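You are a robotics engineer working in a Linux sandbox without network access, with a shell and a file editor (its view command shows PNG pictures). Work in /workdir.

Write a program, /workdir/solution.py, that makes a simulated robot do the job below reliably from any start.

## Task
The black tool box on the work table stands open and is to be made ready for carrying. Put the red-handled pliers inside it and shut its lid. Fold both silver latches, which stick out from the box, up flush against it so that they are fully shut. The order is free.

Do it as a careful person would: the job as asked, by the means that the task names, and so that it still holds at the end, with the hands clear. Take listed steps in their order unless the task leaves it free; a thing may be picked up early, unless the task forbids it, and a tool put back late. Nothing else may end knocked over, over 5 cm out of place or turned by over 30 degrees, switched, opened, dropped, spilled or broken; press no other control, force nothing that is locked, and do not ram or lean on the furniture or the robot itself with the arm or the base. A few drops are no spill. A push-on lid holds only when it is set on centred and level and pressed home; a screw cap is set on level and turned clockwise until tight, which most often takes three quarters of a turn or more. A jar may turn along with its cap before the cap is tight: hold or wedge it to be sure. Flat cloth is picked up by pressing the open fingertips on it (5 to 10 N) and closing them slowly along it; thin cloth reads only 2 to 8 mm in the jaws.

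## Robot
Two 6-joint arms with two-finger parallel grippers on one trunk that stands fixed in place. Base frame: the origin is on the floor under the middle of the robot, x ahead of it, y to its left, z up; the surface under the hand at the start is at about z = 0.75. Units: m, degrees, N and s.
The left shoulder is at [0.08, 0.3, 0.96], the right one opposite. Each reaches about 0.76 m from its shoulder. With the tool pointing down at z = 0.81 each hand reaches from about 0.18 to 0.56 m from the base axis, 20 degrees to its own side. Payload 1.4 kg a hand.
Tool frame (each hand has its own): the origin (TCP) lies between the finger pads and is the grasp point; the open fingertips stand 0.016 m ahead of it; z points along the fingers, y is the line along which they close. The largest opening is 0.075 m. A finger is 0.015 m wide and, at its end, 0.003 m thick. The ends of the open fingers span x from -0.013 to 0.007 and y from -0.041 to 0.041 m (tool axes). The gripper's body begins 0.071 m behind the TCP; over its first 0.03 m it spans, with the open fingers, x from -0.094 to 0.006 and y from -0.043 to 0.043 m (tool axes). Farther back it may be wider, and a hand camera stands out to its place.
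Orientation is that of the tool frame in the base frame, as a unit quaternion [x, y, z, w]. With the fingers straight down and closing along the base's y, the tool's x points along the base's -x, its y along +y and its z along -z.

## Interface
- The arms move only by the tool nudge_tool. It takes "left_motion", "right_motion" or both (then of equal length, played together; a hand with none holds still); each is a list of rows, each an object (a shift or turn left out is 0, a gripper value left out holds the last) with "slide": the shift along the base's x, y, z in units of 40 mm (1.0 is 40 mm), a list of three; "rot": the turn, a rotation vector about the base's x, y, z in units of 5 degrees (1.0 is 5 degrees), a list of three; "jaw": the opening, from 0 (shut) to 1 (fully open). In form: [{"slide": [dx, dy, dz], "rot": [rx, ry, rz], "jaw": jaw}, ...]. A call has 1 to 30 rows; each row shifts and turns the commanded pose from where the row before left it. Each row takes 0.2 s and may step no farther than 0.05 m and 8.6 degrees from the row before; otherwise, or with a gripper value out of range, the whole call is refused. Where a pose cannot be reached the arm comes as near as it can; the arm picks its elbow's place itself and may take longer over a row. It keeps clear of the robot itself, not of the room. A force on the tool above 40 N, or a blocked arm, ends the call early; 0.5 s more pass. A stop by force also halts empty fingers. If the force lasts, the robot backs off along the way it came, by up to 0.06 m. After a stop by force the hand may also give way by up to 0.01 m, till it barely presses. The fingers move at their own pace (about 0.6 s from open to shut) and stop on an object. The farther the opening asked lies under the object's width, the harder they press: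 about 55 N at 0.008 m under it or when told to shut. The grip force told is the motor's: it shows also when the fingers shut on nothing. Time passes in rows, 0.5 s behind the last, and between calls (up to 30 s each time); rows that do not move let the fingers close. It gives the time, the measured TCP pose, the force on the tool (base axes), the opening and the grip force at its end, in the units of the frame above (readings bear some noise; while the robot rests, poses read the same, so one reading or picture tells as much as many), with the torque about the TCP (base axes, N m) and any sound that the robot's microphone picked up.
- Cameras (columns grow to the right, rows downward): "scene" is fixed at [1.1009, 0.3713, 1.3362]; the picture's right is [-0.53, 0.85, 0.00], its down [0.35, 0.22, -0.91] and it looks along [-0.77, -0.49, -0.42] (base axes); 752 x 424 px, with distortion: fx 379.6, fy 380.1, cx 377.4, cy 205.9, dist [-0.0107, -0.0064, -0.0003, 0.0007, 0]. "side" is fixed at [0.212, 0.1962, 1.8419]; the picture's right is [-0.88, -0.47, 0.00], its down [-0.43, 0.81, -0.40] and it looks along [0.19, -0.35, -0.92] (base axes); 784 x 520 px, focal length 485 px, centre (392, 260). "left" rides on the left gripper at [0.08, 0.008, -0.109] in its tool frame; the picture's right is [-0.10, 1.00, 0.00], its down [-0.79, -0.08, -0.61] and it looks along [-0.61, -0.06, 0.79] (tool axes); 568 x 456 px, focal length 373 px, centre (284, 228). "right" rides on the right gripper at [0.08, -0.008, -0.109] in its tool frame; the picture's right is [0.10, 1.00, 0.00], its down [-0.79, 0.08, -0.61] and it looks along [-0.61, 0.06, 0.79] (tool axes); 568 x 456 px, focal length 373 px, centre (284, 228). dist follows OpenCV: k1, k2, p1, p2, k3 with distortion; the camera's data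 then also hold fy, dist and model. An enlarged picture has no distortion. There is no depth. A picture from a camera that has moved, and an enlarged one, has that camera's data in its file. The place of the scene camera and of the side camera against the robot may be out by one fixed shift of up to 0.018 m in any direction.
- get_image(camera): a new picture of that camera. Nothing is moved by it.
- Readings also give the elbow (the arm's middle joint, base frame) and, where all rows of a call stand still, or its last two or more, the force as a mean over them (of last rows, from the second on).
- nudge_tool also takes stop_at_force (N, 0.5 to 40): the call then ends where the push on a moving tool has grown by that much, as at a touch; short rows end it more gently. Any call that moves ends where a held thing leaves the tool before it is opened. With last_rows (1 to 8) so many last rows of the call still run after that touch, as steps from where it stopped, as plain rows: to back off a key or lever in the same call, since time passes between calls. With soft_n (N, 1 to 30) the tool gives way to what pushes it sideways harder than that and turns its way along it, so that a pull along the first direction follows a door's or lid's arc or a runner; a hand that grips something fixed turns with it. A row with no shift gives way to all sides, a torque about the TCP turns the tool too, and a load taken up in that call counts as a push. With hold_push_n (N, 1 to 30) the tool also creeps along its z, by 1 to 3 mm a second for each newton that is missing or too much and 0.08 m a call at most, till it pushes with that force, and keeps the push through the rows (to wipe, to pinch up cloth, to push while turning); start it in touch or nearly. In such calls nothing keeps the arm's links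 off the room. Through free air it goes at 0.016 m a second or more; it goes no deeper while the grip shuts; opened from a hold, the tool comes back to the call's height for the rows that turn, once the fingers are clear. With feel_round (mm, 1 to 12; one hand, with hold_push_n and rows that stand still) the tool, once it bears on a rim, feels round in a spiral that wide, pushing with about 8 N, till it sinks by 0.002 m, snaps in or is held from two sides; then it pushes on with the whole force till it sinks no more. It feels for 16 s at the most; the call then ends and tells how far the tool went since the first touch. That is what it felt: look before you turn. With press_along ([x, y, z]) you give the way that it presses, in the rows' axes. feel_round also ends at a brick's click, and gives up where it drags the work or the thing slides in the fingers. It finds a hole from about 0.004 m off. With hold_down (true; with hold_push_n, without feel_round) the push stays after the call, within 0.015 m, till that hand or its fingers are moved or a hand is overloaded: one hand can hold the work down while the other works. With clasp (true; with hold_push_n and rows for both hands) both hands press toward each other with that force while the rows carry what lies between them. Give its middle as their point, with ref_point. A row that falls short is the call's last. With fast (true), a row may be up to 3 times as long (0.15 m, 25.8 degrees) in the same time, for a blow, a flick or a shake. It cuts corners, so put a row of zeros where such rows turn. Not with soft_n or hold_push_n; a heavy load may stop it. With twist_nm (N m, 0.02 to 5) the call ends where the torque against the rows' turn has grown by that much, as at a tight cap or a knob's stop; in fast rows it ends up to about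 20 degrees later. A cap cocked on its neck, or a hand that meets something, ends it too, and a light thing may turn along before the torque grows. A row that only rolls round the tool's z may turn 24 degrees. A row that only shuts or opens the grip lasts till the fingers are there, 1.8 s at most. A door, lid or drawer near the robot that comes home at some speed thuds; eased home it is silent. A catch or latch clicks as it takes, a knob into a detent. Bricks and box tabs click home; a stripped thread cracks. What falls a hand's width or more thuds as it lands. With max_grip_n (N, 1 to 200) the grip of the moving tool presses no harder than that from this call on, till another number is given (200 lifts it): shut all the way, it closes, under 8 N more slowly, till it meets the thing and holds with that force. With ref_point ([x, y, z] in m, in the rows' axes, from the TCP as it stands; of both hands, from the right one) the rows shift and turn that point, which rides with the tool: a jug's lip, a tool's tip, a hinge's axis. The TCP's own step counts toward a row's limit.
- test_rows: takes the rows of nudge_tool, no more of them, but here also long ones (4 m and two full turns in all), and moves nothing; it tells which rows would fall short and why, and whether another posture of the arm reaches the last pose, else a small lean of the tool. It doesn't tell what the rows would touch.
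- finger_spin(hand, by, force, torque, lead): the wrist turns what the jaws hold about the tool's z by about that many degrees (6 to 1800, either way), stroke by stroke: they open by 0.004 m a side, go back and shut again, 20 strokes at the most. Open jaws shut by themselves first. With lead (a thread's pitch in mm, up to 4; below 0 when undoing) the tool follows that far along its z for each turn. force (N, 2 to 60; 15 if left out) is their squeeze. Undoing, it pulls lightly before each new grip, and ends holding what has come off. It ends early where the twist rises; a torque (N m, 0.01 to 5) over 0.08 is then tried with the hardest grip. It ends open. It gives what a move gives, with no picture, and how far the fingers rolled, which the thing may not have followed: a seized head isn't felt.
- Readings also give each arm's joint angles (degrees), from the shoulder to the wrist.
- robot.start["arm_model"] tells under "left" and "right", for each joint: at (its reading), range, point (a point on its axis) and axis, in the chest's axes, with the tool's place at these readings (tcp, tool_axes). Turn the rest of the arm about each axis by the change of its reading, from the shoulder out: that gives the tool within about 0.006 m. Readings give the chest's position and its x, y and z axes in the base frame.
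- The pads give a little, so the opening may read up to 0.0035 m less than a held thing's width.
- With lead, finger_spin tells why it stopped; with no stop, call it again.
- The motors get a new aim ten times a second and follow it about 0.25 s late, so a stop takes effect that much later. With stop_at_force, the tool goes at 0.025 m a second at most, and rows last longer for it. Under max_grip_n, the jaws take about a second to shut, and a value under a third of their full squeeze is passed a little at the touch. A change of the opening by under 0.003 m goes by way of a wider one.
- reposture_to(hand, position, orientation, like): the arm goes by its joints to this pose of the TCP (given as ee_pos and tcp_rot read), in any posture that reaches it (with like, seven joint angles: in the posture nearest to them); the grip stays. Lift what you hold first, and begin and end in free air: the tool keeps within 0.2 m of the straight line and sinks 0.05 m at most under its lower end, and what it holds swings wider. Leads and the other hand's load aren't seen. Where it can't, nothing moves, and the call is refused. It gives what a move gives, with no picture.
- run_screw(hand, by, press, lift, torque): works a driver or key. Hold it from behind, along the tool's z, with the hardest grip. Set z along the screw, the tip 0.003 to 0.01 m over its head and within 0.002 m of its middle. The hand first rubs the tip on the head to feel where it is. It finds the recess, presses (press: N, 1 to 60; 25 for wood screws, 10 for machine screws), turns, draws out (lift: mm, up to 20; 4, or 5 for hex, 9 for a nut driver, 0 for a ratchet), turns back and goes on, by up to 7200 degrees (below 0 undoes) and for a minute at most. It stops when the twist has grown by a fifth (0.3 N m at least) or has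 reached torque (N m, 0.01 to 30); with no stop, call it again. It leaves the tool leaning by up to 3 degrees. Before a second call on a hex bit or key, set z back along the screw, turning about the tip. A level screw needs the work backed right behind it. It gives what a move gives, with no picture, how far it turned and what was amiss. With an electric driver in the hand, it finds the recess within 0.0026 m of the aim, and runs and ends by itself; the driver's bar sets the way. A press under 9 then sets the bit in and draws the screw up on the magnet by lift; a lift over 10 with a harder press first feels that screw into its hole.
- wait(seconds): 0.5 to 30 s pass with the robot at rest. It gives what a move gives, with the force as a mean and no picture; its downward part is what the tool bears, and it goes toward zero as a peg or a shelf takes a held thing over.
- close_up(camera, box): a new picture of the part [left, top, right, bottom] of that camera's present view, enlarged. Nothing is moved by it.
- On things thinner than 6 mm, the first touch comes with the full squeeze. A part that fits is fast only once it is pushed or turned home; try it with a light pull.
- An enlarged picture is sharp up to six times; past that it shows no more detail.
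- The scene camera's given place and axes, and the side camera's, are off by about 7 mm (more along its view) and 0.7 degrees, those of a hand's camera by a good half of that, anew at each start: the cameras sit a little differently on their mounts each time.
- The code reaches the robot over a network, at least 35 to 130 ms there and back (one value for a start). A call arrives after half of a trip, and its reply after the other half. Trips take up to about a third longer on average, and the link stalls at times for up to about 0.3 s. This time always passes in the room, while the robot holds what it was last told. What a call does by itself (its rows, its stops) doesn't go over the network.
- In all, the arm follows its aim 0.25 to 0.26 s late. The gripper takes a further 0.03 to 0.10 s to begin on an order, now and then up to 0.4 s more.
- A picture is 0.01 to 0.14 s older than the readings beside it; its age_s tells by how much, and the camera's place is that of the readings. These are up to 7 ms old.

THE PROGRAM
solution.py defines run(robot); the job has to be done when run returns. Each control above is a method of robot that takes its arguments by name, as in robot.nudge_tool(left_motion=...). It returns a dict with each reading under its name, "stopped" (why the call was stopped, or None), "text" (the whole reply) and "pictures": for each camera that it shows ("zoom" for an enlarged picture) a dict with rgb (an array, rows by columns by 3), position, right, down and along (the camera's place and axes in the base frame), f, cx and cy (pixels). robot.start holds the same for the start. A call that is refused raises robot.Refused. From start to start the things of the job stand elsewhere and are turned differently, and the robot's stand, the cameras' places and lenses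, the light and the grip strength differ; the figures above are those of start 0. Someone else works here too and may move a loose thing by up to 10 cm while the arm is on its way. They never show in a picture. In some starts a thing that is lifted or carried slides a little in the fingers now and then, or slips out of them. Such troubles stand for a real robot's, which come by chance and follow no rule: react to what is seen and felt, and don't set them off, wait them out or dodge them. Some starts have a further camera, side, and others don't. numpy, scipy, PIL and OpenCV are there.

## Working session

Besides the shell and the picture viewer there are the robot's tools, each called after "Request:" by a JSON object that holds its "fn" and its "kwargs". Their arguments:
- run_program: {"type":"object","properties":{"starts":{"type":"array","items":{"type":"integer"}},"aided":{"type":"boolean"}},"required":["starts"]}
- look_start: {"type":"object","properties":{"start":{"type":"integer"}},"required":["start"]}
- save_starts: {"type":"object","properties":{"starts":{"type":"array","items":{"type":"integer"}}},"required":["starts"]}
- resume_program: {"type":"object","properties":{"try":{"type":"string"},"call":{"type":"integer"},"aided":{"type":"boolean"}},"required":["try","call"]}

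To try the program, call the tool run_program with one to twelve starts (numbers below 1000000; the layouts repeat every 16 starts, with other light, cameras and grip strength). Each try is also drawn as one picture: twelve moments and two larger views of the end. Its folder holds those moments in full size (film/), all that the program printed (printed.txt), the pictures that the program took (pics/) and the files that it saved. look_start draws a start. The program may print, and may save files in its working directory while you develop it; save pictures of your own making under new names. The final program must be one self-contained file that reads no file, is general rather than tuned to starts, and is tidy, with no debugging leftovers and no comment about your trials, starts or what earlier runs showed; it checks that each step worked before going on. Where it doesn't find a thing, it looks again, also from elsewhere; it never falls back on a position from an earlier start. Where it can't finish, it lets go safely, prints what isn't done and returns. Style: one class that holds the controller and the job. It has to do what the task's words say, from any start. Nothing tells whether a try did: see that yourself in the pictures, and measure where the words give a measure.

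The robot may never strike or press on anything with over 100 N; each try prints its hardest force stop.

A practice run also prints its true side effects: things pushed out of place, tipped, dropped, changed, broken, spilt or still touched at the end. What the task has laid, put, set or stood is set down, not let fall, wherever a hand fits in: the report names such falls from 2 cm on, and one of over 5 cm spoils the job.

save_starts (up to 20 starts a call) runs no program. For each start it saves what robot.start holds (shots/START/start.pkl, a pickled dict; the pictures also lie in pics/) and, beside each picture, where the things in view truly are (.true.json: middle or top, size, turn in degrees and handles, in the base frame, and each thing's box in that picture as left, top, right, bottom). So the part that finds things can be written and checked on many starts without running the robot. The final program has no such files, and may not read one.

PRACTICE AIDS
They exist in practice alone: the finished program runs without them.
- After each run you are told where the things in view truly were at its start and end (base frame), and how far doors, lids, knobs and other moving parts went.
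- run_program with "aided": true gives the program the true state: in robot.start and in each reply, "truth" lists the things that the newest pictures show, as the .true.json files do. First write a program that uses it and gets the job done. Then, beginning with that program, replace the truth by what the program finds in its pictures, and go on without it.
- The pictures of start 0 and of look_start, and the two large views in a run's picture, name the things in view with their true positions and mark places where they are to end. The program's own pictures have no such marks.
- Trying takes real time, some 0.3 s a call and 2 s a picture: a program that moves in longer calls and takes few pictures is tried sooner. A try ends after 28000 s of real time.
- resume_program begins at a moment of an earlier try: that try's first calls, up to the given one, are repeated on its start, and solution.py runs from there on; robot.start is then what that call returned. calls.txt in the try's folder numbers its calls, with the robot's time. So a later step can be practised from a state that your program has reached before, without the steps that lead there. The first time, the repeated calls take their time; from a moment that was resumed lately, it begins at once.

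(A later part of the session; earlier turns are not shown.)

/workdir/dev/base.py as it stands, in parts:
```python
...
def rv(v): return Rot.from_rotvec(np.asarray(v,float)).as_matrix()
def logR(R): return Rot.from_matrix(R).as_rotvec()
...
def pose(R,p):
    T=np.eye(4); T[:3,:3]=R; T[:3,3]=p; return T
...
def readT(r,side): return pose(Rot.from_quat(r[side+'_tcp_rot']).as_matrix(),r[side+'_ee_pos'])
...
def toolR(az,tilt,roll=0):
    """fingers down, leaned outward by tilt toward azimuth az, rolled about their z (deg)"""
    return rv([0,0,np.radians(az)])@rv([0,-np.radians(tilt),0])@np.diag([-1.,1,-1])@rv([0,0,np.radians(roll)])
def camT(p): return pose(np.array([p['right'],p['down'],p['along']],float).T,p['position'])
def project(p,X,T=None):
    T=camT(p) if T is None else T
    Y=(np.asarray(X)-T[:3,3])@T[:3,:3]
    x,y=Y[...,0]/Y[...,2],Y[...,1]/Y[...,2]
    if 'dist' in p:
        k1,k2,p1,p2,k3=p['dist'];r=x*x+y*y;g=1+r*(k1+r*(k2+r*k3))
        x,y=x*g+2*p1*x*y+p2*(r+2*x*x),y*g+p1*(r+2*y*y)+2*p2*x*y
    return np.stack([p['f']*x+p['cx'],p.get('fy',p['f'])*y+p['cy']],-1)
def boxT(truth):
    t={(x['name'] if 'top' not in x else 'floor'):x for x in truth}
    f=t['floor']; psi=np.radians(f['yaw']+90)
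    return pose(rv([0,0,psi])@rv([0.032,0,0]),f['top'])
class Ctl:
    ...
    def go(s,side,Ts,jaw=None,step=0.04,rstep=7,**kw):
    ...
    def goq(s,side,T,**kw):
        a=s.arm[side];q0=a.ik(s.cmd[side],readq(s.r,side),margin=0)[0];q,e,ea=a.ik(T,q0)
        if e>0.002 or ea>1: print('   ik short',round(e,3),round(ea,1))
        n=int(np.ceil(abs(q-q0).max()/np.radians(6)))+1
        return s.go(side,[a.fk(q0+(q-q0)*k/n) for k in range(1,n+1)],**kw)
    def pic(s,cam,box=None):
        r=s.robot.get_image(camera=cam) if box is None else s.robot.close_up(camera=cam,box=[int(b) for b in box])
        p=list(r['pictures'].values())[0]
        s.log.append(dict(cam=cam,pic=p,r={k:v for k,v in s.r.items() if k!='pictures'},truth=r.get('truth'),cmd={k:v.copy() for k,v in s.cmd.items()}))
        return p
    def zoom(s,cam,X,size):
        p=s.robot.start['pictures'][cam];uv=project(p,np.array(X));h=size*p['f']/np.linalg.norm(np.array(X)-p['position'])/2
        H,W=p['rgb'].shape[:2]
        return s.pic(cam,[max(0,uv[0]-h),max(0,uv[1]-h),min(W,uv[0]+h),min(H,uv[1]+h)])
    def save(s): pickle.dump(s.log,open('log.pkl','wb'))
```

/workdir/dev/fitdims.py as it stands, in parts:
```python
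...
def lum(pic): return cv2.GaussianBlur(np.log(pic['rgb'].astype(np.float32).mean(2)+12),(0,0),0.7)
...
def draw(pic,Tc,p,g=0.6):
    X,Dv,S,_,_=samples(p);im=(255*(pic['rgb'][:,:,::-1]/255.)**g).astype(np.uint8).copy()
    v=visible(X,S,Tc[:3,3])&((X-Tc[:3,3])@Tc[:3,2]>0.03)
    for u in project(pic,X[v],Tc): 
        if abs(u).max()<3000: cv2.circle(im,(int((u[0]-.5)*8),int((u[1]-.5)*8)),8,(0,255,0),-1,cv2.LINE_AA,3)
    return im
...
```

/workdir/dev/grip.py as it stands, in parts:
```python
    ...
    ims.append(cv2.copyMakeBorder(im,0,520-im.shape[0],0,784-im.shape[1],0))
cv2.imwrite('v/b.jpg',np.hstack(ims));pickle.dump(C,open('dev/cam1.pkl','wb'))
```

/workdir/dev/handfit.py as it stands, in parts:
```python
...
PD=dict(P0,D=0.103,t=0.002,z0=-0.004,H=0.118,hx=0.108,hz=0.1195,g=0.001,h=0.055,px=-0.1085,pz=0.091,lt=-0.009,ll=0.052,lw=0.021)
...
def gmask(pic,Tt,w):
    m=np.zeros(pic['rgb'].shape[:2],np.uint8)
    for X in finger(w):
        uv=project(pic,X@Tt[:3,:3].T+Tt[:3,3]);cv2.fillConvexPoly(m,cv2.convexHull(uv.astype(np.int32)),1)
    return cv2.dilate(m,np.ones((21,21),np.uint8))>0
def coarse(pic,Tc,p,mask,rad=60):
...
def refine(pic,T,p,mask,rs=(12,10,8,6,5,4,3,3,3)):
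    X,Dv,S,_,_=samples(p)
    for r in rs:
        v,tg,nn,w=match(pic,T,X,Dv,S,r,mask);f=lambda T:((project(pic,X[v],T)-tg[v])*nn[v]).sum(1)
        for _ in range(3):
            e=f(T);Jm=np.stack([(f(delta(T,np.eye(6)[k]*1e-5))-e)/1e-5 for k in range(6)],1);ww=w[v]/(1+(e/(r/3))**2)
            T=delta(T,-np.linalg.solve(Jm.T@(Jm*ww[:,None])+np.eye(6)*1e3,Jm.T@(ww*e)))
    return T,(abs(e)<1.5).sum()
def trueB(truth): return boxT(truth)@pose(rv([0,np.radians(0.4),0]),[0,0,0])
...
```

View /workdir/v/a.jpg

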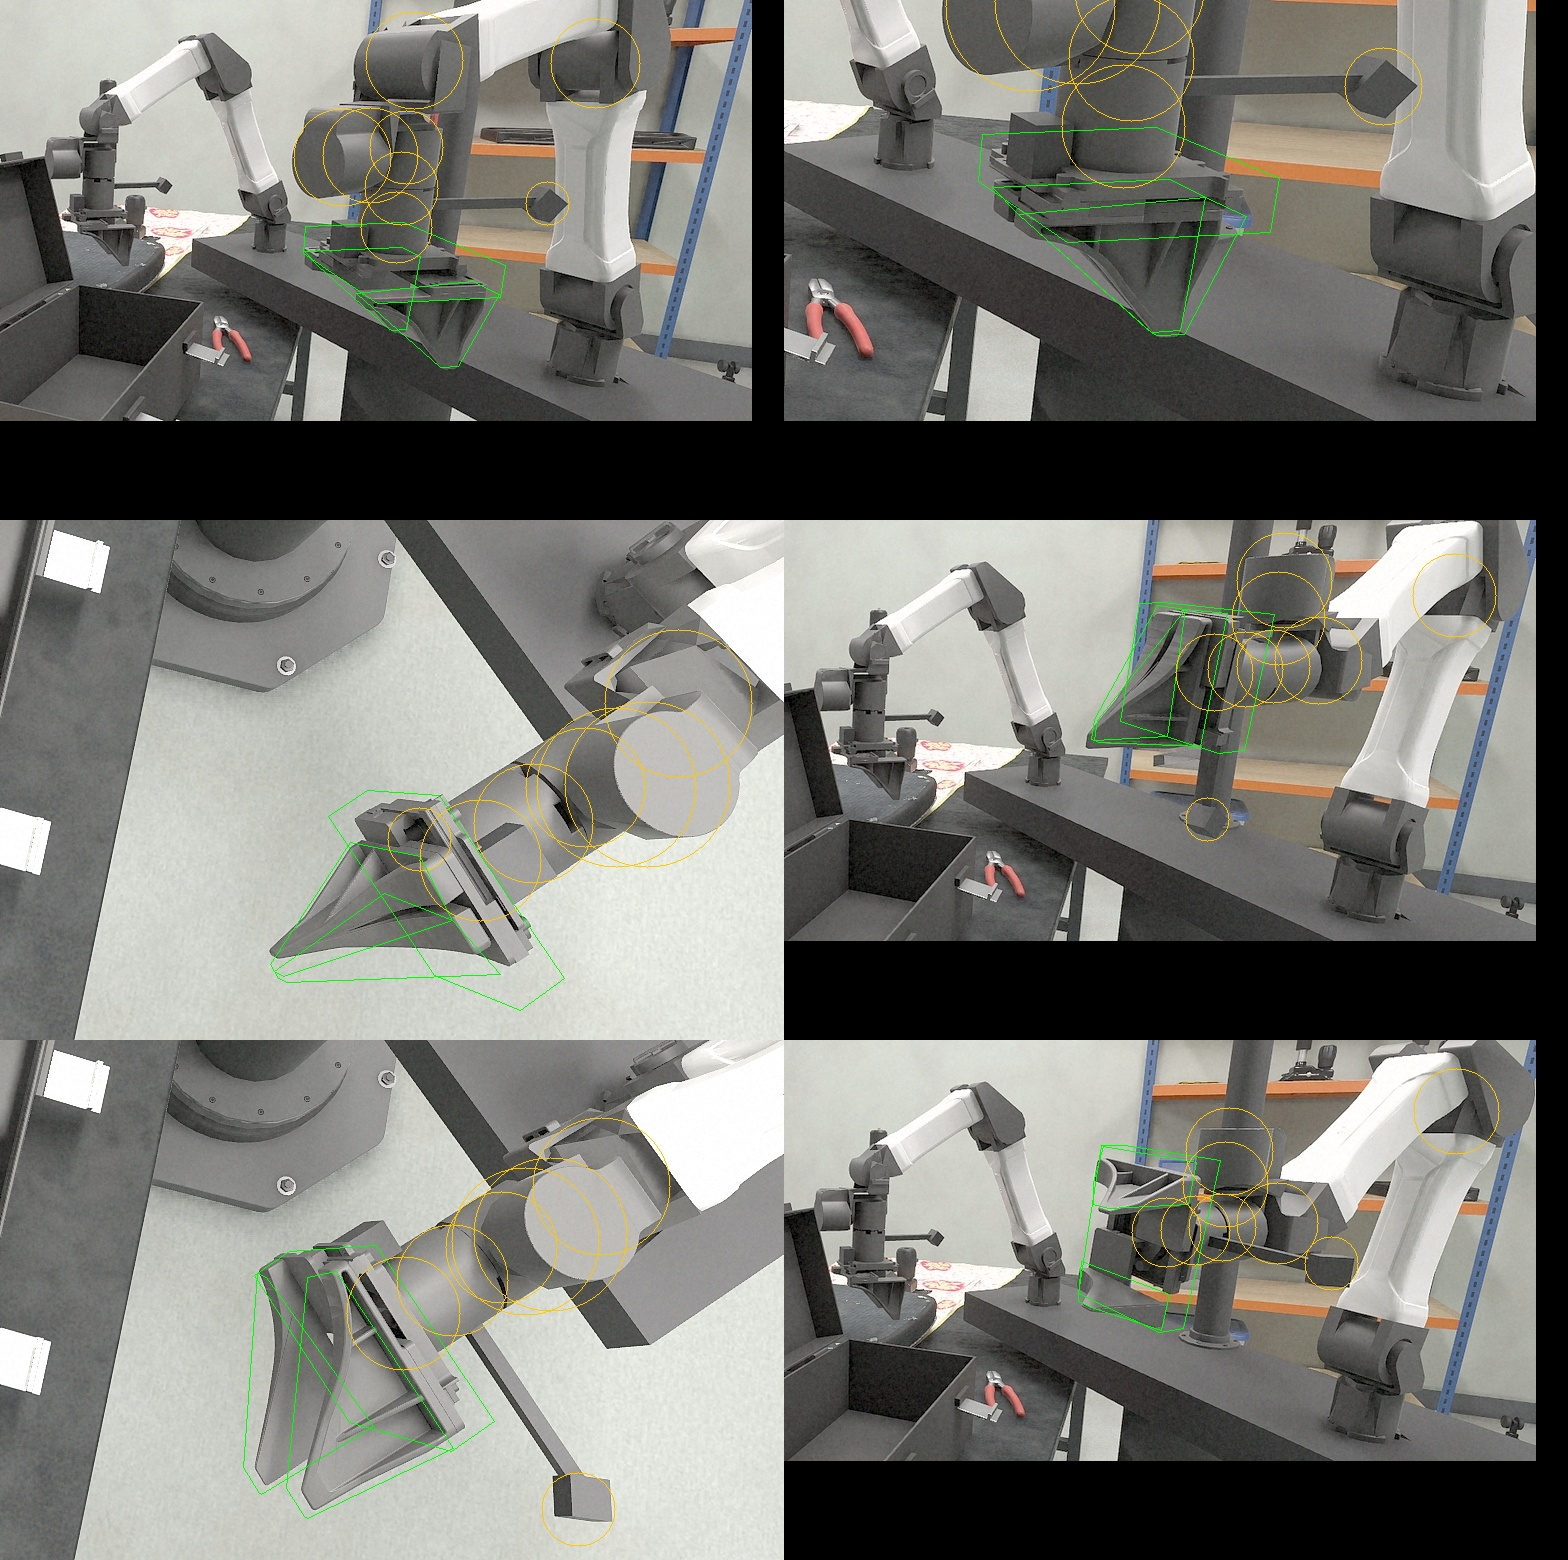

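View /workdir/v/b.jpg

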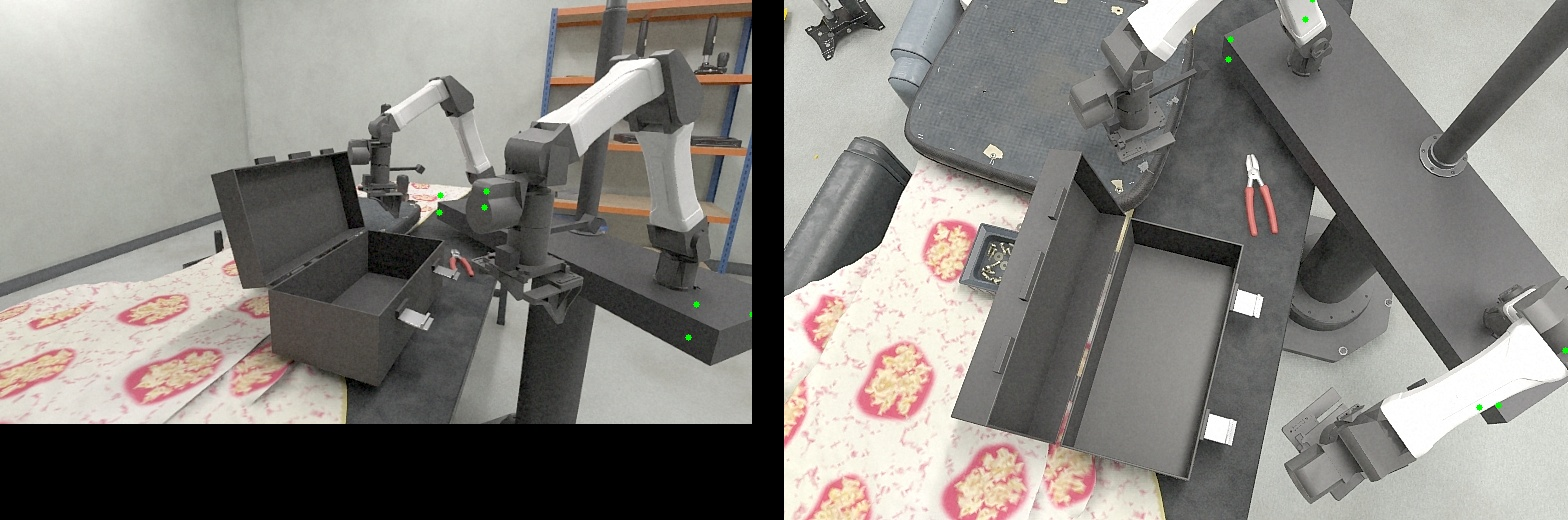

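```bash
cd /workdir; cat > dev/kin.py <<'E'
class Kin:
    """closed-form; q = azimuth, shoulder, elbow, wrist pitch, wrist swing, roll"""
    def __init__(s,start,side):
        m=start['arm_model'][side];c=np.array(start['chest position'])
        P=np.array(m['point'])[J]+c;A=np.array(m['axis'])[J];at=np.radians(np.array(m['at'])[J])
        s.sign=np.sign([A[0,2],1,1,1,-A[4,0],-A[5,2]]);s.zero=np.radians([0,0,0,0,90,0])
        s.lim=np.sort((np.radians(np.array(m['range'])[J])-s.zero[:,None])*s.sign[:,None],1)
        s.base=np.r_[P[0,:2],P[1,2]]
    def toq(s,deg): return (np.radians(np.array(deg)[J])-s.zero)*s.sign
    def fk(s,q,links=False):
        q=np.asarray(q);a=q[...,0:1];r=np.concatenate([np.cos(a),np.sin(a),0*a],-1);l=np.concatenate([-np.sin(a),np.cos(a),0*a],-1);up=np.array([0,0,1.])
        d=lambda t:np.sin(t)*r+np.cos(t)*up
        q1,q2,q3,q4,q5=(q[...,i:i+1] for i in range(1,6))
        S=s.base+0.02*r;E=S+0.264*d(q1);F=E+0.2522*d(q1+q2-0.2402);ph=q1+q2+q3;W=F+0.074*d(ph)
        x0=d(ph+np.pi/2);z=np.cos(q4)*d(ph)-np.sin(q4)*l;y0=np.cross(z,x0)
        x=np.cos(q5)*x0+np.sin(q5)*y0;y=np.cross(z,x);p=W+0.1663*z+0.044*x
        T=np.zeros(q.shape[:-1]+(4,4));T[...,:3,:]=np.stack([x,y,z,p],-1);T[...,3,3]=1
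        return (T,S,E,F,W,x0) if links else T
    def ik(s,T):
        x,z,p=T[...,:3,0],T[...,:3,2],T[...,:3,3];W=p-0.1663*z-0.044*x-s.base
        a=np.arctan2(W[...,1],W[...,0]);c,sn=np.cos(a),np.sin(a)
        zr=z[...,0]*c+z[...,1]*sn;zl=-z[...,0]*sn+z[...,1]*c
        q4=-np.arcsin(np.clip(zl,-1,1));ph=(np.arctan2(zr,z[...,2])+0.6)%(2*np.pi)-0.6
        fr=np.hypot(W[...,0],W[...,1])-0.02-0.074*np.sin(ph);fz=W[...,2]-0.074*np.cos(ph)
        k=(fr**2+fz**2-0.264**2-0.2522**2)/(2*0.264*0.2522);b=np.arccos(np.clip(k,-1,1))
        q1=np.arctan2(fr,fz)-np.arctan2(0.2522*np.sin(b),0.264+0.2522*np.cos(b));q2=b+0.2402
        x0=np.stack([np.cos(ph)*c,np.cos(ph)*sn,-np.sin(ph)],-1);q5=np.arctan2((x*np.cross(z,x0)).sum(-1),(x*x0).sum(-1))
        q=np.stack([a,q1,q2,ph-q1-q2,q4,q5],-1)
        room=np.minimum(np.minimum(q-s.lim[:,0],s.lim[:,1]-q).min(-1),b-np.radians(10))
        return q,np.degrees(room)
E
cat > dev/t.py <<'E'
import sys; sys.path.insert(0,'/workdir/dev')
exec(open('dev/base.py').read());exec(open('dev/kin.py').read())
np.set_printoptions(suppress=True,precision=1,linewidth=170)
L=pickle.load(open('runs/003_start1/log.pkl','rb'));s=pickle.load(open('shots/1/start.pkl','rb'))
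for e in L[::2]:
    for side in('left','right'):
        k=Kin(s,side);q=k.toq(e['r'][side+'_joint angles']);T=readT(e['r'],side);F=k.fk(q)
        print(side,(F[:3,3]-T[:3,3])*1000,np.degrees(logR(F[:3,:3]@T[:3,:3].T)),np.degrees(k.ik(T)[0]-q),end=' | ')
    print()
print(np.degrees(k.lim))
E
python3 dev/t.py
```

```text
left [-0.2  0.2 -0.1] [-0.   0.1 -0. ] [-0. -0. -0. -0.  0. -0.] | right [ 0.  -0.1  0.2] [ 0. -0. -0.] [ 0.  0.  0. -0.  0.  0.] | 
left [-0.2  0.2  0.1] [ 0.1 -0.   0.1] [-0.   0.1 -0.1  0.   0.1  0.1] | right [ 0.  -0.   0.2] [ 0. -0. -0.] [ 0.  0.  0. -0.  0.  0.] | 
left [-0.2  0.  -0.3] [0.1 0.1 0. ] [ 0.  -0.  -0.1  0.   0.1  0.1] | right [ 0.  -0.   0.2] [ 0. -0. -0.] [ 0.  0.  0. -0.  0.  0.] | 
left [-0.3 -0.2 -0.7] [-0.   0.1  0.1] [ 0.1  0.  -0.1 -0.1  0.2 -0. ] | right [ 0.  -0.   0.2] [ 0. -0. -0.] [ 0.  0.  0. -0.  0.  0.] | 
left [-0.3 -0.1  0. ] [-0.1  0.  -0.1] [-0.   0.1 -0.  -0.1 -0.1  0.1] | right [ 0.  -0.   0.2] [ 0. -0. -0.] [ 0.  0.  0. -0.  0.  0.] | 
left [-0.3 -0.   0. ] [0.  0.1 0. ] [ 0.  -0.   0.  -0.1  0.   0.1] | right [ 0.  -0.   0.2] [ 0. -0. -0.] [ 0.  0.  0. -0.  0.  0.] | 
left [-0.   0.1 -0. ] [-0.  -0.1  0. ] [-0.   0.2 -0.2  0.2  0.   0. ] | right [-0.1 -0.1  0.2] [ 0. -0. -0.] [ 0.  0. -0. -0.  0.  0.] | 
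left [-0.2  0.1 -0.2] [ 0.   0.  -0.1] [-0.   0.  -0.1 -0.  -0.  -0.1] | right [-0.1 -0.   0.2] [ 0. -0. -0.] [ 0.  0. -0. -0.  0.  0.] | 
left [-0.  -0.2  0.1] [0. 0. 0.] [ 0.1 -0.1  0.1 -0.1  0.   0.1] | right [-0.1 -0.1  0.2] [ 0. -0. -0.] [ 0.  0. -0. -0.  0.  0.] | 
left [-0.3 -0.  -0. ] [-0.1  0.   0. ] [-0.1 -0.   0.  -0.1 -0.1 -0.1] | right [ 0.1 -0.1  0.3] [ 0.  -0.1 -0.1] [ 0.   0.1 -0.   0.  -0.  -0.1] | 
left [-0.1 -0.  -0.3] [-0.1 -0.1  0. ] [-0.1  0.  -0.1  0.1 -0.1 -0.1] | right [-0.3  0.   0.2] [-0. -0. -0.] [-0.   0.1 -0.1  0.  -0.  -0. ] | 
left [-0.  -0.   0.2] [-0.1 -0.2  0. ] [-0.1  0.1 -0.1  0.1 -0.1 -0. ] | right [ 0.2  0.1 -0.2] [-0. -0.  0.] [-0.   0.  -0.1  0.1 -0.   0. ] | 
[[-148.  173.]
 [ -88.  118.]
 [   2.  175.]
 [ -88.   88.]
 [ -88.   88.]
 [-118.  118.]]
```

```bash
cd /workdir; cat > dev/e3.py <<'E'
def run(robot):
    c=Ctl(robot); B=boxT(robot.start['truth'])@pose(rv([0,np.radians(0.4),0]),[0,0,0])
    K={s:Kin(c.model,s) for s in c.arm}
    dq={'left':np.radians([-1.2,0.9,-2.6,3.,-0.1,5.1])*K['left'].sign,'right':np.radians([0.9,-1.4,1.1,-0.9,1.2,3.4])*K['right'].sign}
    def rd(s,T):
        q,room=K[s].ik(B@T)
        if room<3: print('   room',room,np.degrees(q))
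        return K[s].fk(q-dq[s])
    def tr():
        t={x['name']:x for x in c.r['truth'] if 'top' not in x}
        print('      ',[(n,t[n].get('now',t[n]['centre'])) for n in('tool box lid','left catch','right catch','tool box') if n in t])
    def lid(th,d,n,y):
        t=np.radians(th);D=np.array([-np.cos(t),0,np.sin(t)]);N=np.array([np.sin(t),0,np.cos(t)])
        z=np.array([0,1.,0]);x=-D
        return pose(np.stack([x,np.cross(z,x),z],1),np.array([0.108,y,0.1195])+d*D+n*N)
    c.go('right',pose(toolR(0,0,0),(0.38,-0.32,0.98)))
    c.goq('right',pose(toolR(20,45,0),(0.42,-0.35,1.08)))
    c.goq('right',rd('right',lid(105,0.18,0.028,-0.26))); c.pic('right')
    c.go('right',rd('right',lid(105,0.18,0.028,-0.197)),step=0.015); c.pic('right');c.pic('side');tr()
    for th in range(100,9,-10):
        c.go('right',[rd('right',lid(t,0.18,0.028,-0.197)) for t in(th+2.5,th)],rstep=3); print(th);tr()
    c.pic('right');c.pic('scene')
    c.go('right',[rd('right',lid(t,0.18,0.028,-0.197)) for t in(8,6,5)],rstep=3);tr()
    c.go('right',rd('right',lid(5,0.18,0.028,-0.25)),step=0.005);tr();c.pic('right');c.pic('scene')
    c.go('right',rd('right',lid(15,0.18,0.128,-0.28)))
    # latch
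    def tip(X,Z,Y=0.11):
        R=toolR(10,72,90); return pose(R,np.array([X,Y,Z])-R@[-0.004,0,0.016])
    c.go('left',pose(toolR(0,0,0),(0.38,0.32,0.98)),jaw=0)
    c.goq('left',rd('left',tip(-0.2,0.16)));c.pic('left')
    c.go('left',rd('left',tip(-0.19,0.05)));c.pic('left')
    c.go('left',rd('left',tip(-0.14,0.05)),step=0.01);c.pic('left');tr()
    for X,Z in[(-.14,.065),(-.14,.08),(-.142,.095),(-.142,.11),(-.14,.12),(-.135,.125),(-.13,.127),(-.125,.128),(-.12,.128),(-.115,.128),(-.11,.128),(-.105,.128)]:
        c.go('left',rd('left',tip(X,Z)),step=0.005);print(X,Z);tr()
        if Z in(.095,.12) or X==-.12:c.pic('left')
    c.go('left',rd('left',tip(-.19,.128)),step=0.02);tr();c.pic('left')
    c.zoom('scene',(B@[-0.11,0.11,0.11,1])[:3],0.15);c.zoom('side',(B@[-0.11,0.11,0.11,1])[:3],0.15)
    c.save()
E
cat dev/base.py dev/kin.py dev/e3.py > solution.py
```

```text
(no output)
```

Request:
{"fn": "run_program", "kwargs": {"starts": [1], "aided": true}}

```text
start 1: the program ran to its end; ended at 50 s after 50 calls; force stops 0; side effects: none; picture: runs/004_start1/film.png
truly, at the start (base frame, m): pliers middle [0.251, -0.137, 0.758], turned -113.0 degrees; tool box top [0.587, 0.034, 0.76], turned -135.0 degrees; tool box lid middle [0.707, -0.095, 0.975], turned to 105.0 degrees (shut 0.0, open 105.0); left catch middle [0.572, 0.201, 0.841], turned to 100.0 degrees (shut 0.0, open 100.0); right catch middle [0.417, 0.045, 0.835], turned to 100.0 degrees (shut 0.0, open 100.0); screw middle [0.502, -0.256, 0.821], turned -135.0 degrees; chair seat middle [0.502, -0.527, 0.79], turned -135.0 degrees; screw middle [0.678, -0.227, 0.769], turned 156.0 degrees; screw middle [0.684, -0.224, 0.766], turned -90.0 degrees; screw middle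 [0.696, -0.232, 0.771], turned -19.0 degrees; screw middle [0.705, -0.241, 0.77], turned -131.0 degrees; tool box middle [0.585, 0.033, 0.82], turned -135.0 degrees; washer middle [0.703, -0.216, 0.763], turned -75.0 degrees; screw middle [0.708, -0.216, 0.767], turned 75.0 degrees; screw middle [0.714, -0.235, 0.771], turned -158.0 degrees; screw middle [0.723, -0.26, 0.769], turned 87.0 degrees
truly, at the end (base frame, m): pliers middle [0.251, -0.137, 0.758], turned -113.0 degrees; tool box top [0.591, 0.032, 0.76], turned -136.0 degrees; tool box lid middle [0.584, 0.035, 0.921], turned to -0.0 degrees (shut 0.0, open 105.0); left catch middle [0.584, 0.193, 0.872], turned to 0.0 degrees (shut 0.0, open 100.0); right catch middle [0.42, 0.047, 0.833], turned to 100.0 degrees (shut 0.0, open 100.0); tool box middle [0.589, 0.033, 0.819], turned -136.0 degrees; screw middle [0.502, -0.256, 0.821], turned -135.0 degrees
truly, parts that move: tool box lid turns from 0 (shut) to 105 (open) degrees: 105 at the start, -0 to 105 on the way, -0 at the end; left catch turns from 0 (shut) to 100 (open) degrees: 100 at the start, -0 to 100 on the way, 0 at the end; right catch turns from 0 (shut) to 100 (open) degrees: 100 at the start, 100 to 100 on the way, 100 at the end
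mm [-1.5  2.6 -7.4] deg [0.5 0.7 0.5] F [2.0, 0.9, -3.8] w 0.0 q [5.7, 30.0, 0.0, 138.9, -58.8, 62.3, -107.4]
-0.14 0.12
       [('tool box lid', -0.0), ('left catch', 34.9), ('right catch', 100.0), ('tool box', [0.585, 0.034, 0.819])]
left t 43.0 at [0.5435 0.2086 0.8921] err mm [-3.8  3.1 -9.7] deg [0.5 0.9 0.4] F [-1.2, 0.5, -2.8] w 0.0 q [6.1, 29.3, 0.0, 138.4, -57.4, 62.6, -107.3]
-0.135 0.125
       [('tool box lid', -0.0), ('left catch', 29.6), ('right catch', 100.0), ('tool box', [0.585, 0.034, 0.819])]
left t 43.9 at [0.5477 0.2044 0.8956] err mm [-3.   2.5 -8.1] deg [0.5 0.8 0.1] F [-1.2, 1.3, -5.5] w 0.0 q [6.8, 29.2, 0.0, 137.3, -56.4, 63.1, -107.2]
-0.13 0.127
       [('tool box lid', -0.0), ('left catch', 19.9), ('right catch', 100.0), ('tool box', [0.585, 0.034, 0.819])]
   !! None ['heard: click']
left t 45.1 at [0.5516 0.2002 0.8992] err mm [-2.7  1.9 -5.4] deg [0.2 0.4 0.3] F [-3.6, -0.1, 0.2] w 0.0 q [7.3, 29.2, 0.0, 136.3, -56.0, 63.6, -106.6]
-0.125 0.128
       [('tool box lid', -0.0), ('left catch', 0.1), ('right catch', 100.0), ('tool box', [0.585, 0.034, 0.819])]
left t 45.8 at [0.556  0.1953 0.9048] err mm [-1.8  0.5  0.2] deg [ 0.  -0.3  0. ] F [-2.0, 1.3, -0.9] w 0.0 q [7.9, 29.2, 0.0, 135.2, -55.8, 63.9, -106.3]
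-0.12 0.128
       [('tool box lid', -0.0), ('left catch', -0.0), ('right catch', 100.0), ('tool box', [0.585, 0.034, 0.819])]
left t 46.7 at [0.5568 0.1955 0.9042] err mm [-4.5  4.2 -0.3] deg [ 0.  -0.   0.3] F [-7.5, 2.6, 2.2] w 0.0 q [8.0, 29.3, 0.0, 134.9, -55.3, 64.3, -106.2]
-0.115 0.128
       [('tool box lid', -0.0), ('left catch', -0.0), ('right catch', 100.0), ('tool box', [0.586, 0.034, 0.819])]
left t 47.4 at [0.5605 0.1951 0.9039] err mm [-4.3  7.4 -0.6] deg [0.2 0.3 0.9] F [-9.0, 2.6, 3.0] w 0.0 q [8.3, 29.5, 0.0, 134.0, -54.4, 65.1, -105.9]
-0.11 0.128
       [('tool box lid', -0.0), ('left catch', -0.0), ('right catch', 100.0), ('tool box', [0.587, 0.034, 0.819])]
left t 48.4 at [0.5646 0.1947 0.9035] err mm [-3.7 10.5 -0.9] deg [0.3 0.4 1.5] F [-8.5, 5.0, 1.9] w 0.0 q [8.6, 30.0, 0.0, 133.0, -53.8, 66.0, -105.8]
-0.105 0.128
       [('tool box lid', -0.0), ('left catch', -0.0), ('right catch', 100.0), ('tool box', [0.589, 0.033, 0.819])]
left t 49.9 at [0.5104 0.2432 0.8995] err mm [ 1.7 -0.9 -5.6] deg [-0.3  1.1  0.4] F [2.9, -1.1, -4.6] w 0.0 q [0.1, 23.2, 0.0, 146.9, -58.8, 56.9, -108.9]
       [('tool box lid', -0.0), ('left catch', 0.0), ('right catch', 100.0), ('tool box', [0.589, 0.033, 0.819])]
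```

```bash
cd /workdir; cut -c1-175 runs/004_start1/printed.txt | sed -e "s/, ('tool box', .*//" -e 's/ q \[.*//' | head -82; ls runs/004_start1/pics/*png | tr '\n' ' '
```

```text
right t 1.2 at [ 0.3796 -0.3196  0.9725] err mm [-0.4  0.4 -7.5] deg [ 0.1  0.8 -0.1] F [0.4, 0.4, -1.9] w 0.0749
right t 4.2 at [ 0.4208 -0.35    1.0784] err mm [ 0.8 -0.  -1.6] deg [ 0.2  0.7 -0.6] F [1.2, -0.2, 0.8] w 0.0749
right t 8.5 at [ 0.5318 -0.2933  1.0358] err mm [1.4 1.1 6.1] deg [-0.4 -0.4 -0.1] F [0.7, -0.4, 2.8] w 0.0749
right t 10.1 at [ 0.5723 -0.249   1.0331] err mm [-3.3  0.9  2.4] deg [0.3 0.  0.3] F [-5.1, 0.7, -0.3] w 0.0749
       [('tool box lid', 105.0), ('left catch', 100.0), ('right catch', 100.0)
right t 11.2 at [ 0.5666 -0.2407  1.035 ] err mm [ 1.1 -1.4 -2. ] deg [ 0.4  0.3 -0. ] F [7.1, -0.8, -1.3] w 0.0749
100
       [('tool box lid', 105.0), ('left catch', 100.0), ('right catch', 100.0)
right t 12.6 at [ 0.5496 -0.224   1.0428] err mm [ 5.4 -7.  -2.9] deg [ 0.2  0.5 -1.9] F [4.7, -2.6, -0.5] w 0.0749
90
       [('tool box lid', 100.4), ('left catch', 100.0), ('right catch', 100.0)
right t 13.9 at [ 0.5284 -0.2022  1.0482] err mm [ 6.1 -8.4 -0.7] deg [ 0.3  0.4 -1.8] F [5.4, -2.6, -1.3] w 0.0749
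80
       [('tool box lid', 90.6), ('left catch', 100.0), ('right catch', 100.0)
right t 15.3 at [ 0.5043 -0.1768  1.0488] err mm [ 3.8 -6.4  2.3] deg [ 0.2 -0.  -1.5] F [3.3, -2.1, 0.7] w 0.0749
70
       [('tool box lid', 79.3), ('left catch', 100.0), ('right catch', 100.0)
right t 16.7 at [ 0.4829 -0.1537  1.0425] err mm [ 3.6 -6.2  4.1] deg [ 0.3 -0.8 -1.6] F [1.4, -3.3, -2.8] w 0.0749
60
       [('tool box lid', 69.0), ('left catch', 100.0), ('right catch', 100.0)
right t 18.0 at [ 0.4635 -0.1332  1.0313] err mm [ 4.  -7.3  6.4] deg [ 0.3 -0.9 -1.4] F [-0.7, -2.2, 1.9] w 0.0749
50
       [('tool box lid', 59.2), ('left catch', 100.0), ('right catch', 100.0)
right t 19.4 at [ 0.4418 -0.1104  1.0132] err mm [ 0.2 -4.3  6.8] deg [ 0.6 -0.8 -0.9] F [-2.8, -2.2, 2.1] w 0.0749
40
       [('tool box lid', 47.7), ('left catch', 100.0), ('right catch', 100.0)
right t 20.8 at [ 0.422  -0.0854  0.9676] err mm [ -4.3   3.5 -15.7] deg [-1.1  4.   1.4] F [0.4, 0.8, 1.0] w 0.0749
30
       [('tool box lid', 22.7), ('left catch', 100.0), ('right catch', 100.0)
   room 1.672152687692837 [ 33.19035668  14.53157621 159.92318583 -86.32784731 -11.80351027
 -66.71671829]
   room -1.788572424220188 [ 34.29826759  17.67078504 160.2518916  -89.78857242 -10.69618902
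 -69.25356914]
right t 22.1 at [ 0.4098 -0.0725  0.935 ] err mm [ -3.9   2.5 -21.3] deg [-2.2  4.9  1.2] F [1.7, 1.2, 2.4] w 0.0749
20
       [('tool box lid', 10.8), ('left catch', 100.0), ('right catch', 100.0)
   room -12.200886491047525 [  37.10842528   28.04267512  160.30722902 -100.20088649   -7.88750886
  -76.84590555]
   room -15.538608577859145 [  37.86234987   31.68547466  160.00535946 -103.53860858   -7.13397696
  -79.37044668]
   !! None ['right hand out of reach, approached as far as the arm can: row 1 (row 1: joint 4 at its end (1 is at the shoulder); short by 0.007 m and 2.0 degrees)']
right t 22.9 at [ 0.4099 -0.0727  0.9323] err mm [ 5.5 -8.   6. ] deg [ 4.3 12.   0.3] F [2.2, 0.8, -2.6] w 0.0749
10
       [('tool box lid', 9.9), ('left catch', 100.0), ('right catch', 100.0)
   room -18.11454926020253 [  38.39660525   34.61958221  159.64926602 -106.11454926   -6.59999907
  -81.38778797]
   room -20.58803678730747 [  38.86854156   37.5504774   159.19355294 -108.58803679   -6.12830737
  -83.40307528]
   room -21.78175524600766 [  39.08088073   39.00922426  158.92924521 -109.78175525   -5.91607812
  -84.40994459]
   !! None ['right hand out of reach, approached as far as the arm can: row 1 (row 1: joint 4 at its end (1 is at the shoulder); short by 0.005 m and 1.0 degrees)']
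right t 23.8 at [ 0.4088 -0.0712  0.9324] err mm [  7.7 -10.1  21.7] deg [ 6.8 14.9  0.5] F [-0.8, -0.9, 3.0] w 0.0749
       [('tool box lid', 9.8), ('left catch', 100.0), ('right catch', 100.0)
   room -38.77832019255956 [  37.42597742   44.87247859  170.05625078 -126.77832019   -7.57012228
  -84.35625265]
   !! None ['right hand out of reach, approached as far as the arm can: row 4 (row 4: joint 4 at its end (1 is at the shoulder); short by 0.006 m and 1.0 degrees)', 'heard: th
right t 25.1 at [ 0.4027 -0.0792  0.9533] err mm [39.9 19.1 44.5] deg [ 8.9 11.4  0.2] F [0.8, 1.5, -2.4] w 0.0749
       [('tool box lid', -0.0), ('left catch', 100.0), ('right catch', 100.0)
right t 26.6 at [ 0.405  -0.1349  1.0815] err mm [38.9 14.2 41.1] deg [ 8.5 10.9 -0.2] F [-0.7, 0.9, -3.5] w 0.0749
left t 27.8 at [0.381  0.3167 0.9751] err mm [ 1.  -3.3 -4.9] deg [-0.2  0.8  0.1] F [-2.1, -2.3, -3.4] w 0.0
left t 33.4 at [0.5026 0.2533 0.9315] err mm [ 1.1  3.  -4. ] deg [-0.1  0.8  0.7] F [3.2, 0.0, -0.1] w 0.0
left t 34.6 at [0.5073 0.2491 0.8325] err mm [-3.   2.9  1.7] deg [0.  0.  0.2] F [-2.4, 0.1, 3.7] w 0.0
left t 36.2 at [0.5432 0.2136 0.8299] err mm [-2.   2.6  0.1] deg [0.3 0.  0.1] F [-3.7, 2.2, 4.4] w 0.0
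       [('tool box lid', -0.0), ('left catch', 100.0), ('right catch', 100.0)
left t 37.4 at [0.5423 0.2133 0.8333] err mm [ -2.5   2.7 -11. ] deg [0.6 1.2 0.3] F [2.2, 0.8, -4.3] w 0.0
-0.14 0.065
       [('tool box lid', -0.0), ('left catch', 96.9), ('right catch', 100.0)
left t 38.6 at [0.5403 0.2148 0.8421] err mm [ -4.2   4.6 -16.6] deg [0.6 2.4 0.7] F [1.2, 1.0, -4.6] w 0.0
-0.14 0.08
       [('tool box lid', -0.0), ('left catch', 87.4), ('right catch', 100.0)
left t 39.7 at [0.5416 0.2147 0.8652] err mm [-1.2  3.5 -7.9] deg [0.4 0.8 0.7] F [2.2, 0.5, -4.3] w 0.0
-0.142 0.095
       [('tool box lid', -0.0), ('left catch', 62.7), ('right catch', 100.0)
left t 41.0 at [0.5426 0.2138 0.8806] err mm [ 0.1  3.  -6.9] deg [0.4 0.6 0.6] F [1.9, 0.9, -3.1] w 0.0
-0.142 0.11
       [('tool box lid', -0.0), ('left catch', 44.2), ('right catch', 100.0)
left t 41.9 at [0.5423 0.2118 0.8897] err mm [-1.5  2.6 -7.4] deg [0.5 0.7 0.5] F [2.0, 0.9, -3.8] w 0.0
-0.14 0.12
       [('tool box lid', -0.0), ('left catch', 34.9), ('right catch', 100.0)
left t 43.0 at [0.5435 0.2086 0.8921] err mm [-3.8  3.1 -9.7] deg [0.5 0.9 0.4] F [-1.2, 0.5, -2.8] w 0.0
-0.135 0.125
       [('tool box lid', -0.0), ('left catch', 29.6), ('right catch', 100.0)
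runs/004_start1/pics/000_left.png runs/004_start1/pics/000_right.png runs/004_start1/pics/000_scene.png runs/004_start1/pics/000_side.png runs/004_start1/pics/005_right.png runs/004_start1/pics/007_right.png runs/004_start1/pics/008_side.png runs/004_start1/pics/021_right.png runs/004_start1/pics/022_scene.png runs/004_start1/pics/025_right.png runs/004_start1/pics/026_scene.png runs/004_start1/pics/031_left.png runs/004_start1/pics/033_left.png runs/004_start1/pics/035_left.png runs/004_start1/pics/040_left.png runs/004_start1/pics/043_left.png runs/004_start1/pics/049_left.png runs/004_start1/pics/055_left.png runs/004_start1/pics/056_zoom.png runs/004_start1/pics/057_zoom.png 
```

```bash
cd /workdir; python3 - <<'E'
import cv2,numpy as np
fs=['005_right','007_right','021_right','031_left','035_left','040_left','055_left','056_zoom','057_zoom']
o=[]
for f in fs:
    i=cv2.imread(f'runs/004_start1/pics/{f}.png');i=(255*(i/255.)**.7).astype(np.uint8);s=500/i.shape[1];i=cv2.resize(i,None,fx=s,fy=s,interpolation=cv2.INTER_AREA)
    c=np.zeros((402,500,3),np.uint8);c[:i.shape[0],:i.shape[1]]=i[:402,:500];cv2.putText(c,f,(4,16),0,.5,(0,255,255));o.append(c)
cv2.imwrite('v/a.jpg',np.vstack([np.hstack(o[k:k+3]) for k in(0,3,6)]))
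E
```

```text
(no output)
```

View /workdir/v/a.jpg

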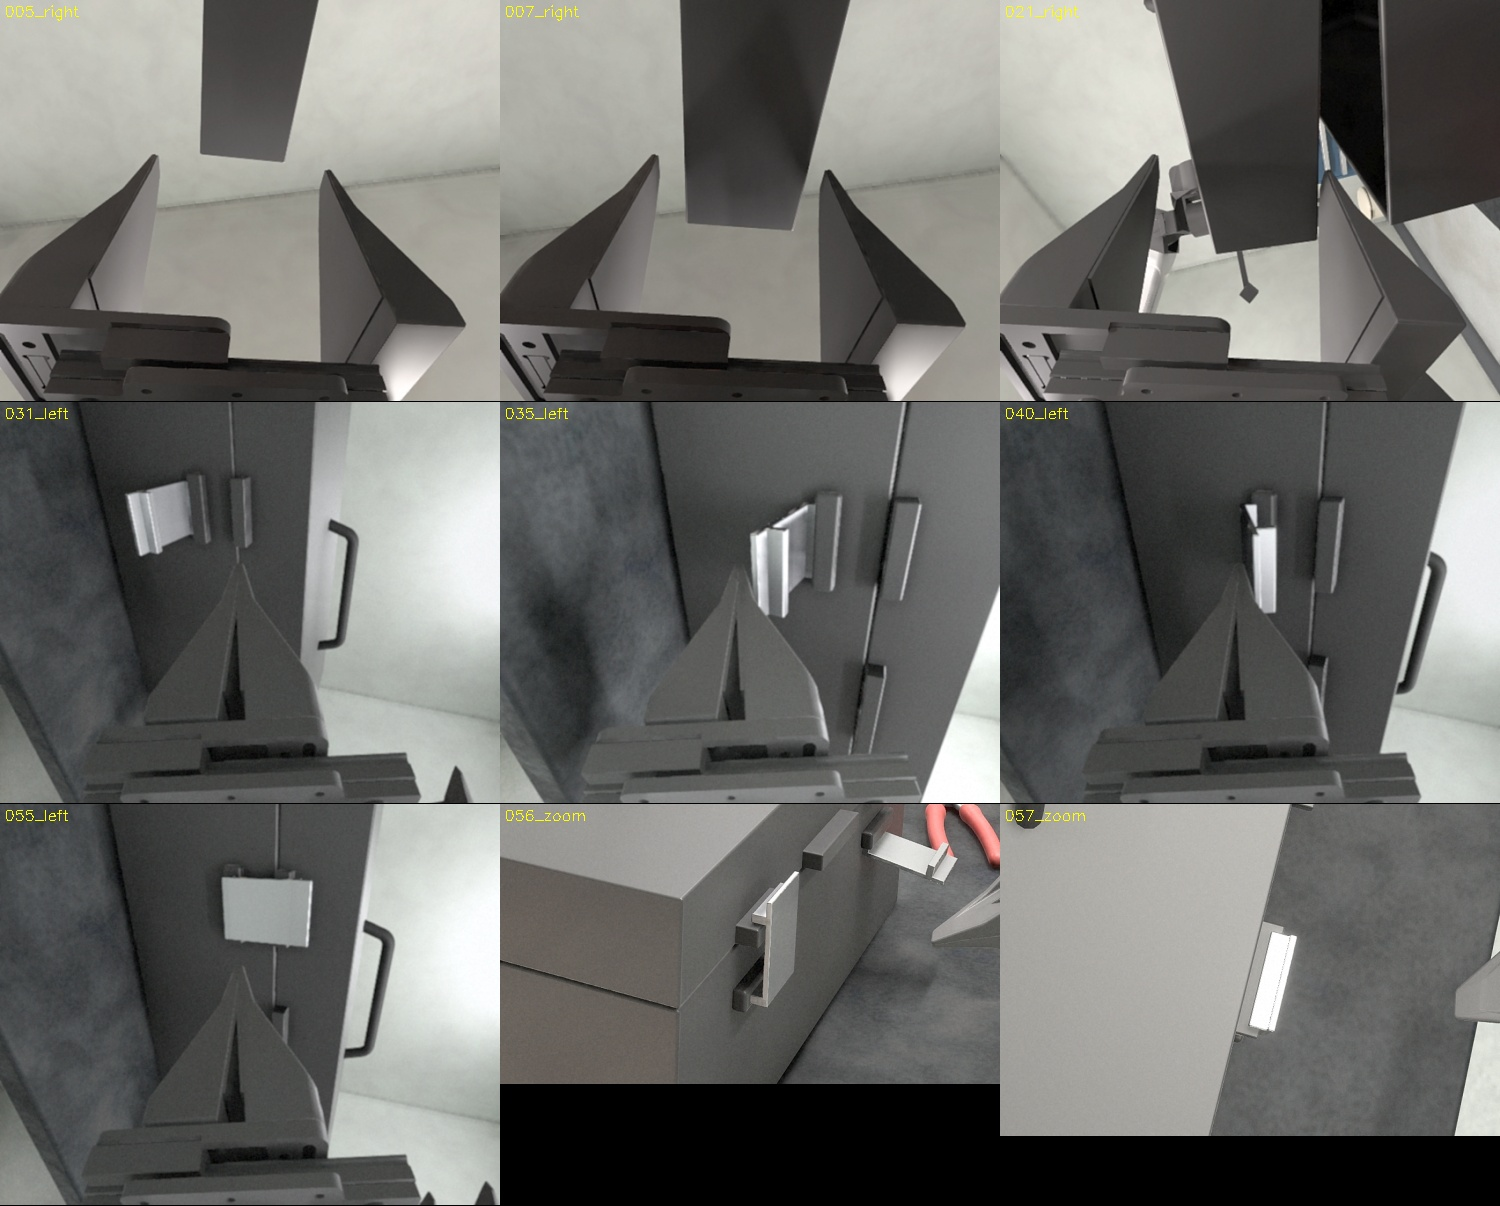

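```bash
cd /workdir; cat > dev/t.py <<'E'
import sys; sys.path.insert(0,'/workdir/dev')
from handfit import *
import json
C=pickle.load(open('dev/cam1.pkl','rb'))
def load(f):
    p={k:(np.array(v) if isinstance(v,list) else v) for k,v in json.load(open(f+'.json')).items()};p['rgb']=cv2.imread(f+'.png')[:,:,::-1];return p
p=load('runs/002_start1/pics/018_zoom')
yaw=np.radians(-113);c=np.array([0.251,-0.137,0.758]);ax=np.array([np.cos(yaw),np.sin(yaw),0]);lat=np.array([-ax[1],ax[0],0])
s,t=np.meshgrid(np.arange(-0.11,0.11,0.0002),np.arange(-0.05,0.05,0.0002))
uv=project(p,c+s[...,None]*ax+t[...,None]*lat,C['side']).astype(np.float32)-.5
im=cv2.remap(p['rgb'][:,:,::-1].copy(),uv[...,0],uv[...,1],cv2.INTER_LINEAR)
for k in range(0,1100,50):cv2.line(im,(k,0),(k,500),(0,120,0),1);cv2.putText(im,str(k//5-110),(k,12),0,.35,(0,255,255))
for k in range(0,500,50):cv2.line(im,(0,k),(1100,k),(0,120,0),1);cv2.putText(im,str(k//5-50),(0,k),0,.35,(0,255,255))
# latch and handle: lay the front-wall model over the close views
L=pickle.load(open('runs/004_start1/log.pkl','rb'));B=trueB(L[0]['truth']);ims=[]
z=load('runs/002_start1/pics/015_zoom');z['lum']=lum(z);T=np.linalg.inv(B)@C['scene'];T,_=refine(z,T,PD,None,(8,6,4,3));a=draw(z,T,PD)
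z=load('runs/002_start1/pics/017_zoom');b=draw(z,np.linalg.inv(B)@C['side'],PD)[:421]
out=np.zeros((921,1536,3),np.uint8);out[:500,:1100]=im;out[500:,:752]=a;out[500:,752:]=b
cv2.imwrite('v/a.jpg',out)
def hit(pic,T,u,v,axis,val):
    d=T[:3,:3]@[(u-pic['cx'])/pic['f'],(v-pic['cy'])/pic['f'],1];return (T[:3,3]+d*(val-T[axis,3])/d[axis]).round(4)
z=load('runs/002_start1/pics/015_zoom')
np.set_printoptions(precision=4)
for uv in[(289,286),(403,336),(403,342),(379,324),(381,306),(272,258),(283,262),(283,281)]:print(uv,hit(z,T,*uv,1,0.131))
e=[e for e in L if e['cam']=='left'][0];pic=e['pic'];pic['lum']=lum(pic)
P2=dict(PD,ang=0);m=gmask(pic,readT(e['r'],'left'),0);T=coarse(pic,np.linalg.inv(B)@camT(pic),P2,m,45);T,n=refine(pic,T,P2,m)
print(n);k=568/500
for u,v in[(354,535-402),(346,645-402),(330,525-402)]:print(hit(pic,T,u*k,v*k,0,0.0))
for u,v in[(232,478-402),(232,545-402),(250,478-402)]:print(hit(pic,T,u*k,v*k,0,-0.112))
E
python3 dev/t.py
```

```text
(289, 286) [-0.1098  0.131   0.0829]
(403, 336) [-0.1573  0.131   0.0732]
(403, 342) [-0.1574  0.131   0.0707]
(379, 324) [-0.1474  0.131   0.0758]
(381, 306) [-0.1479  0.131   0.0837]
(272, 258) [-0.1022  0.131   0.0934]
(283, 262) [-0.1069  0.131   0.0928]
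(283, 281) [-0.1072  0.131   0.0845]
64
[0.     0.0685 0.1995]
[ 0.     -0.0609  0.2066]
[0.     0.0765 0.1759]
[-0.112   0.1348  0.123 ]
[-0.112   0.0882  0.1203]
[-0.112   0.1352  0.1358]
```

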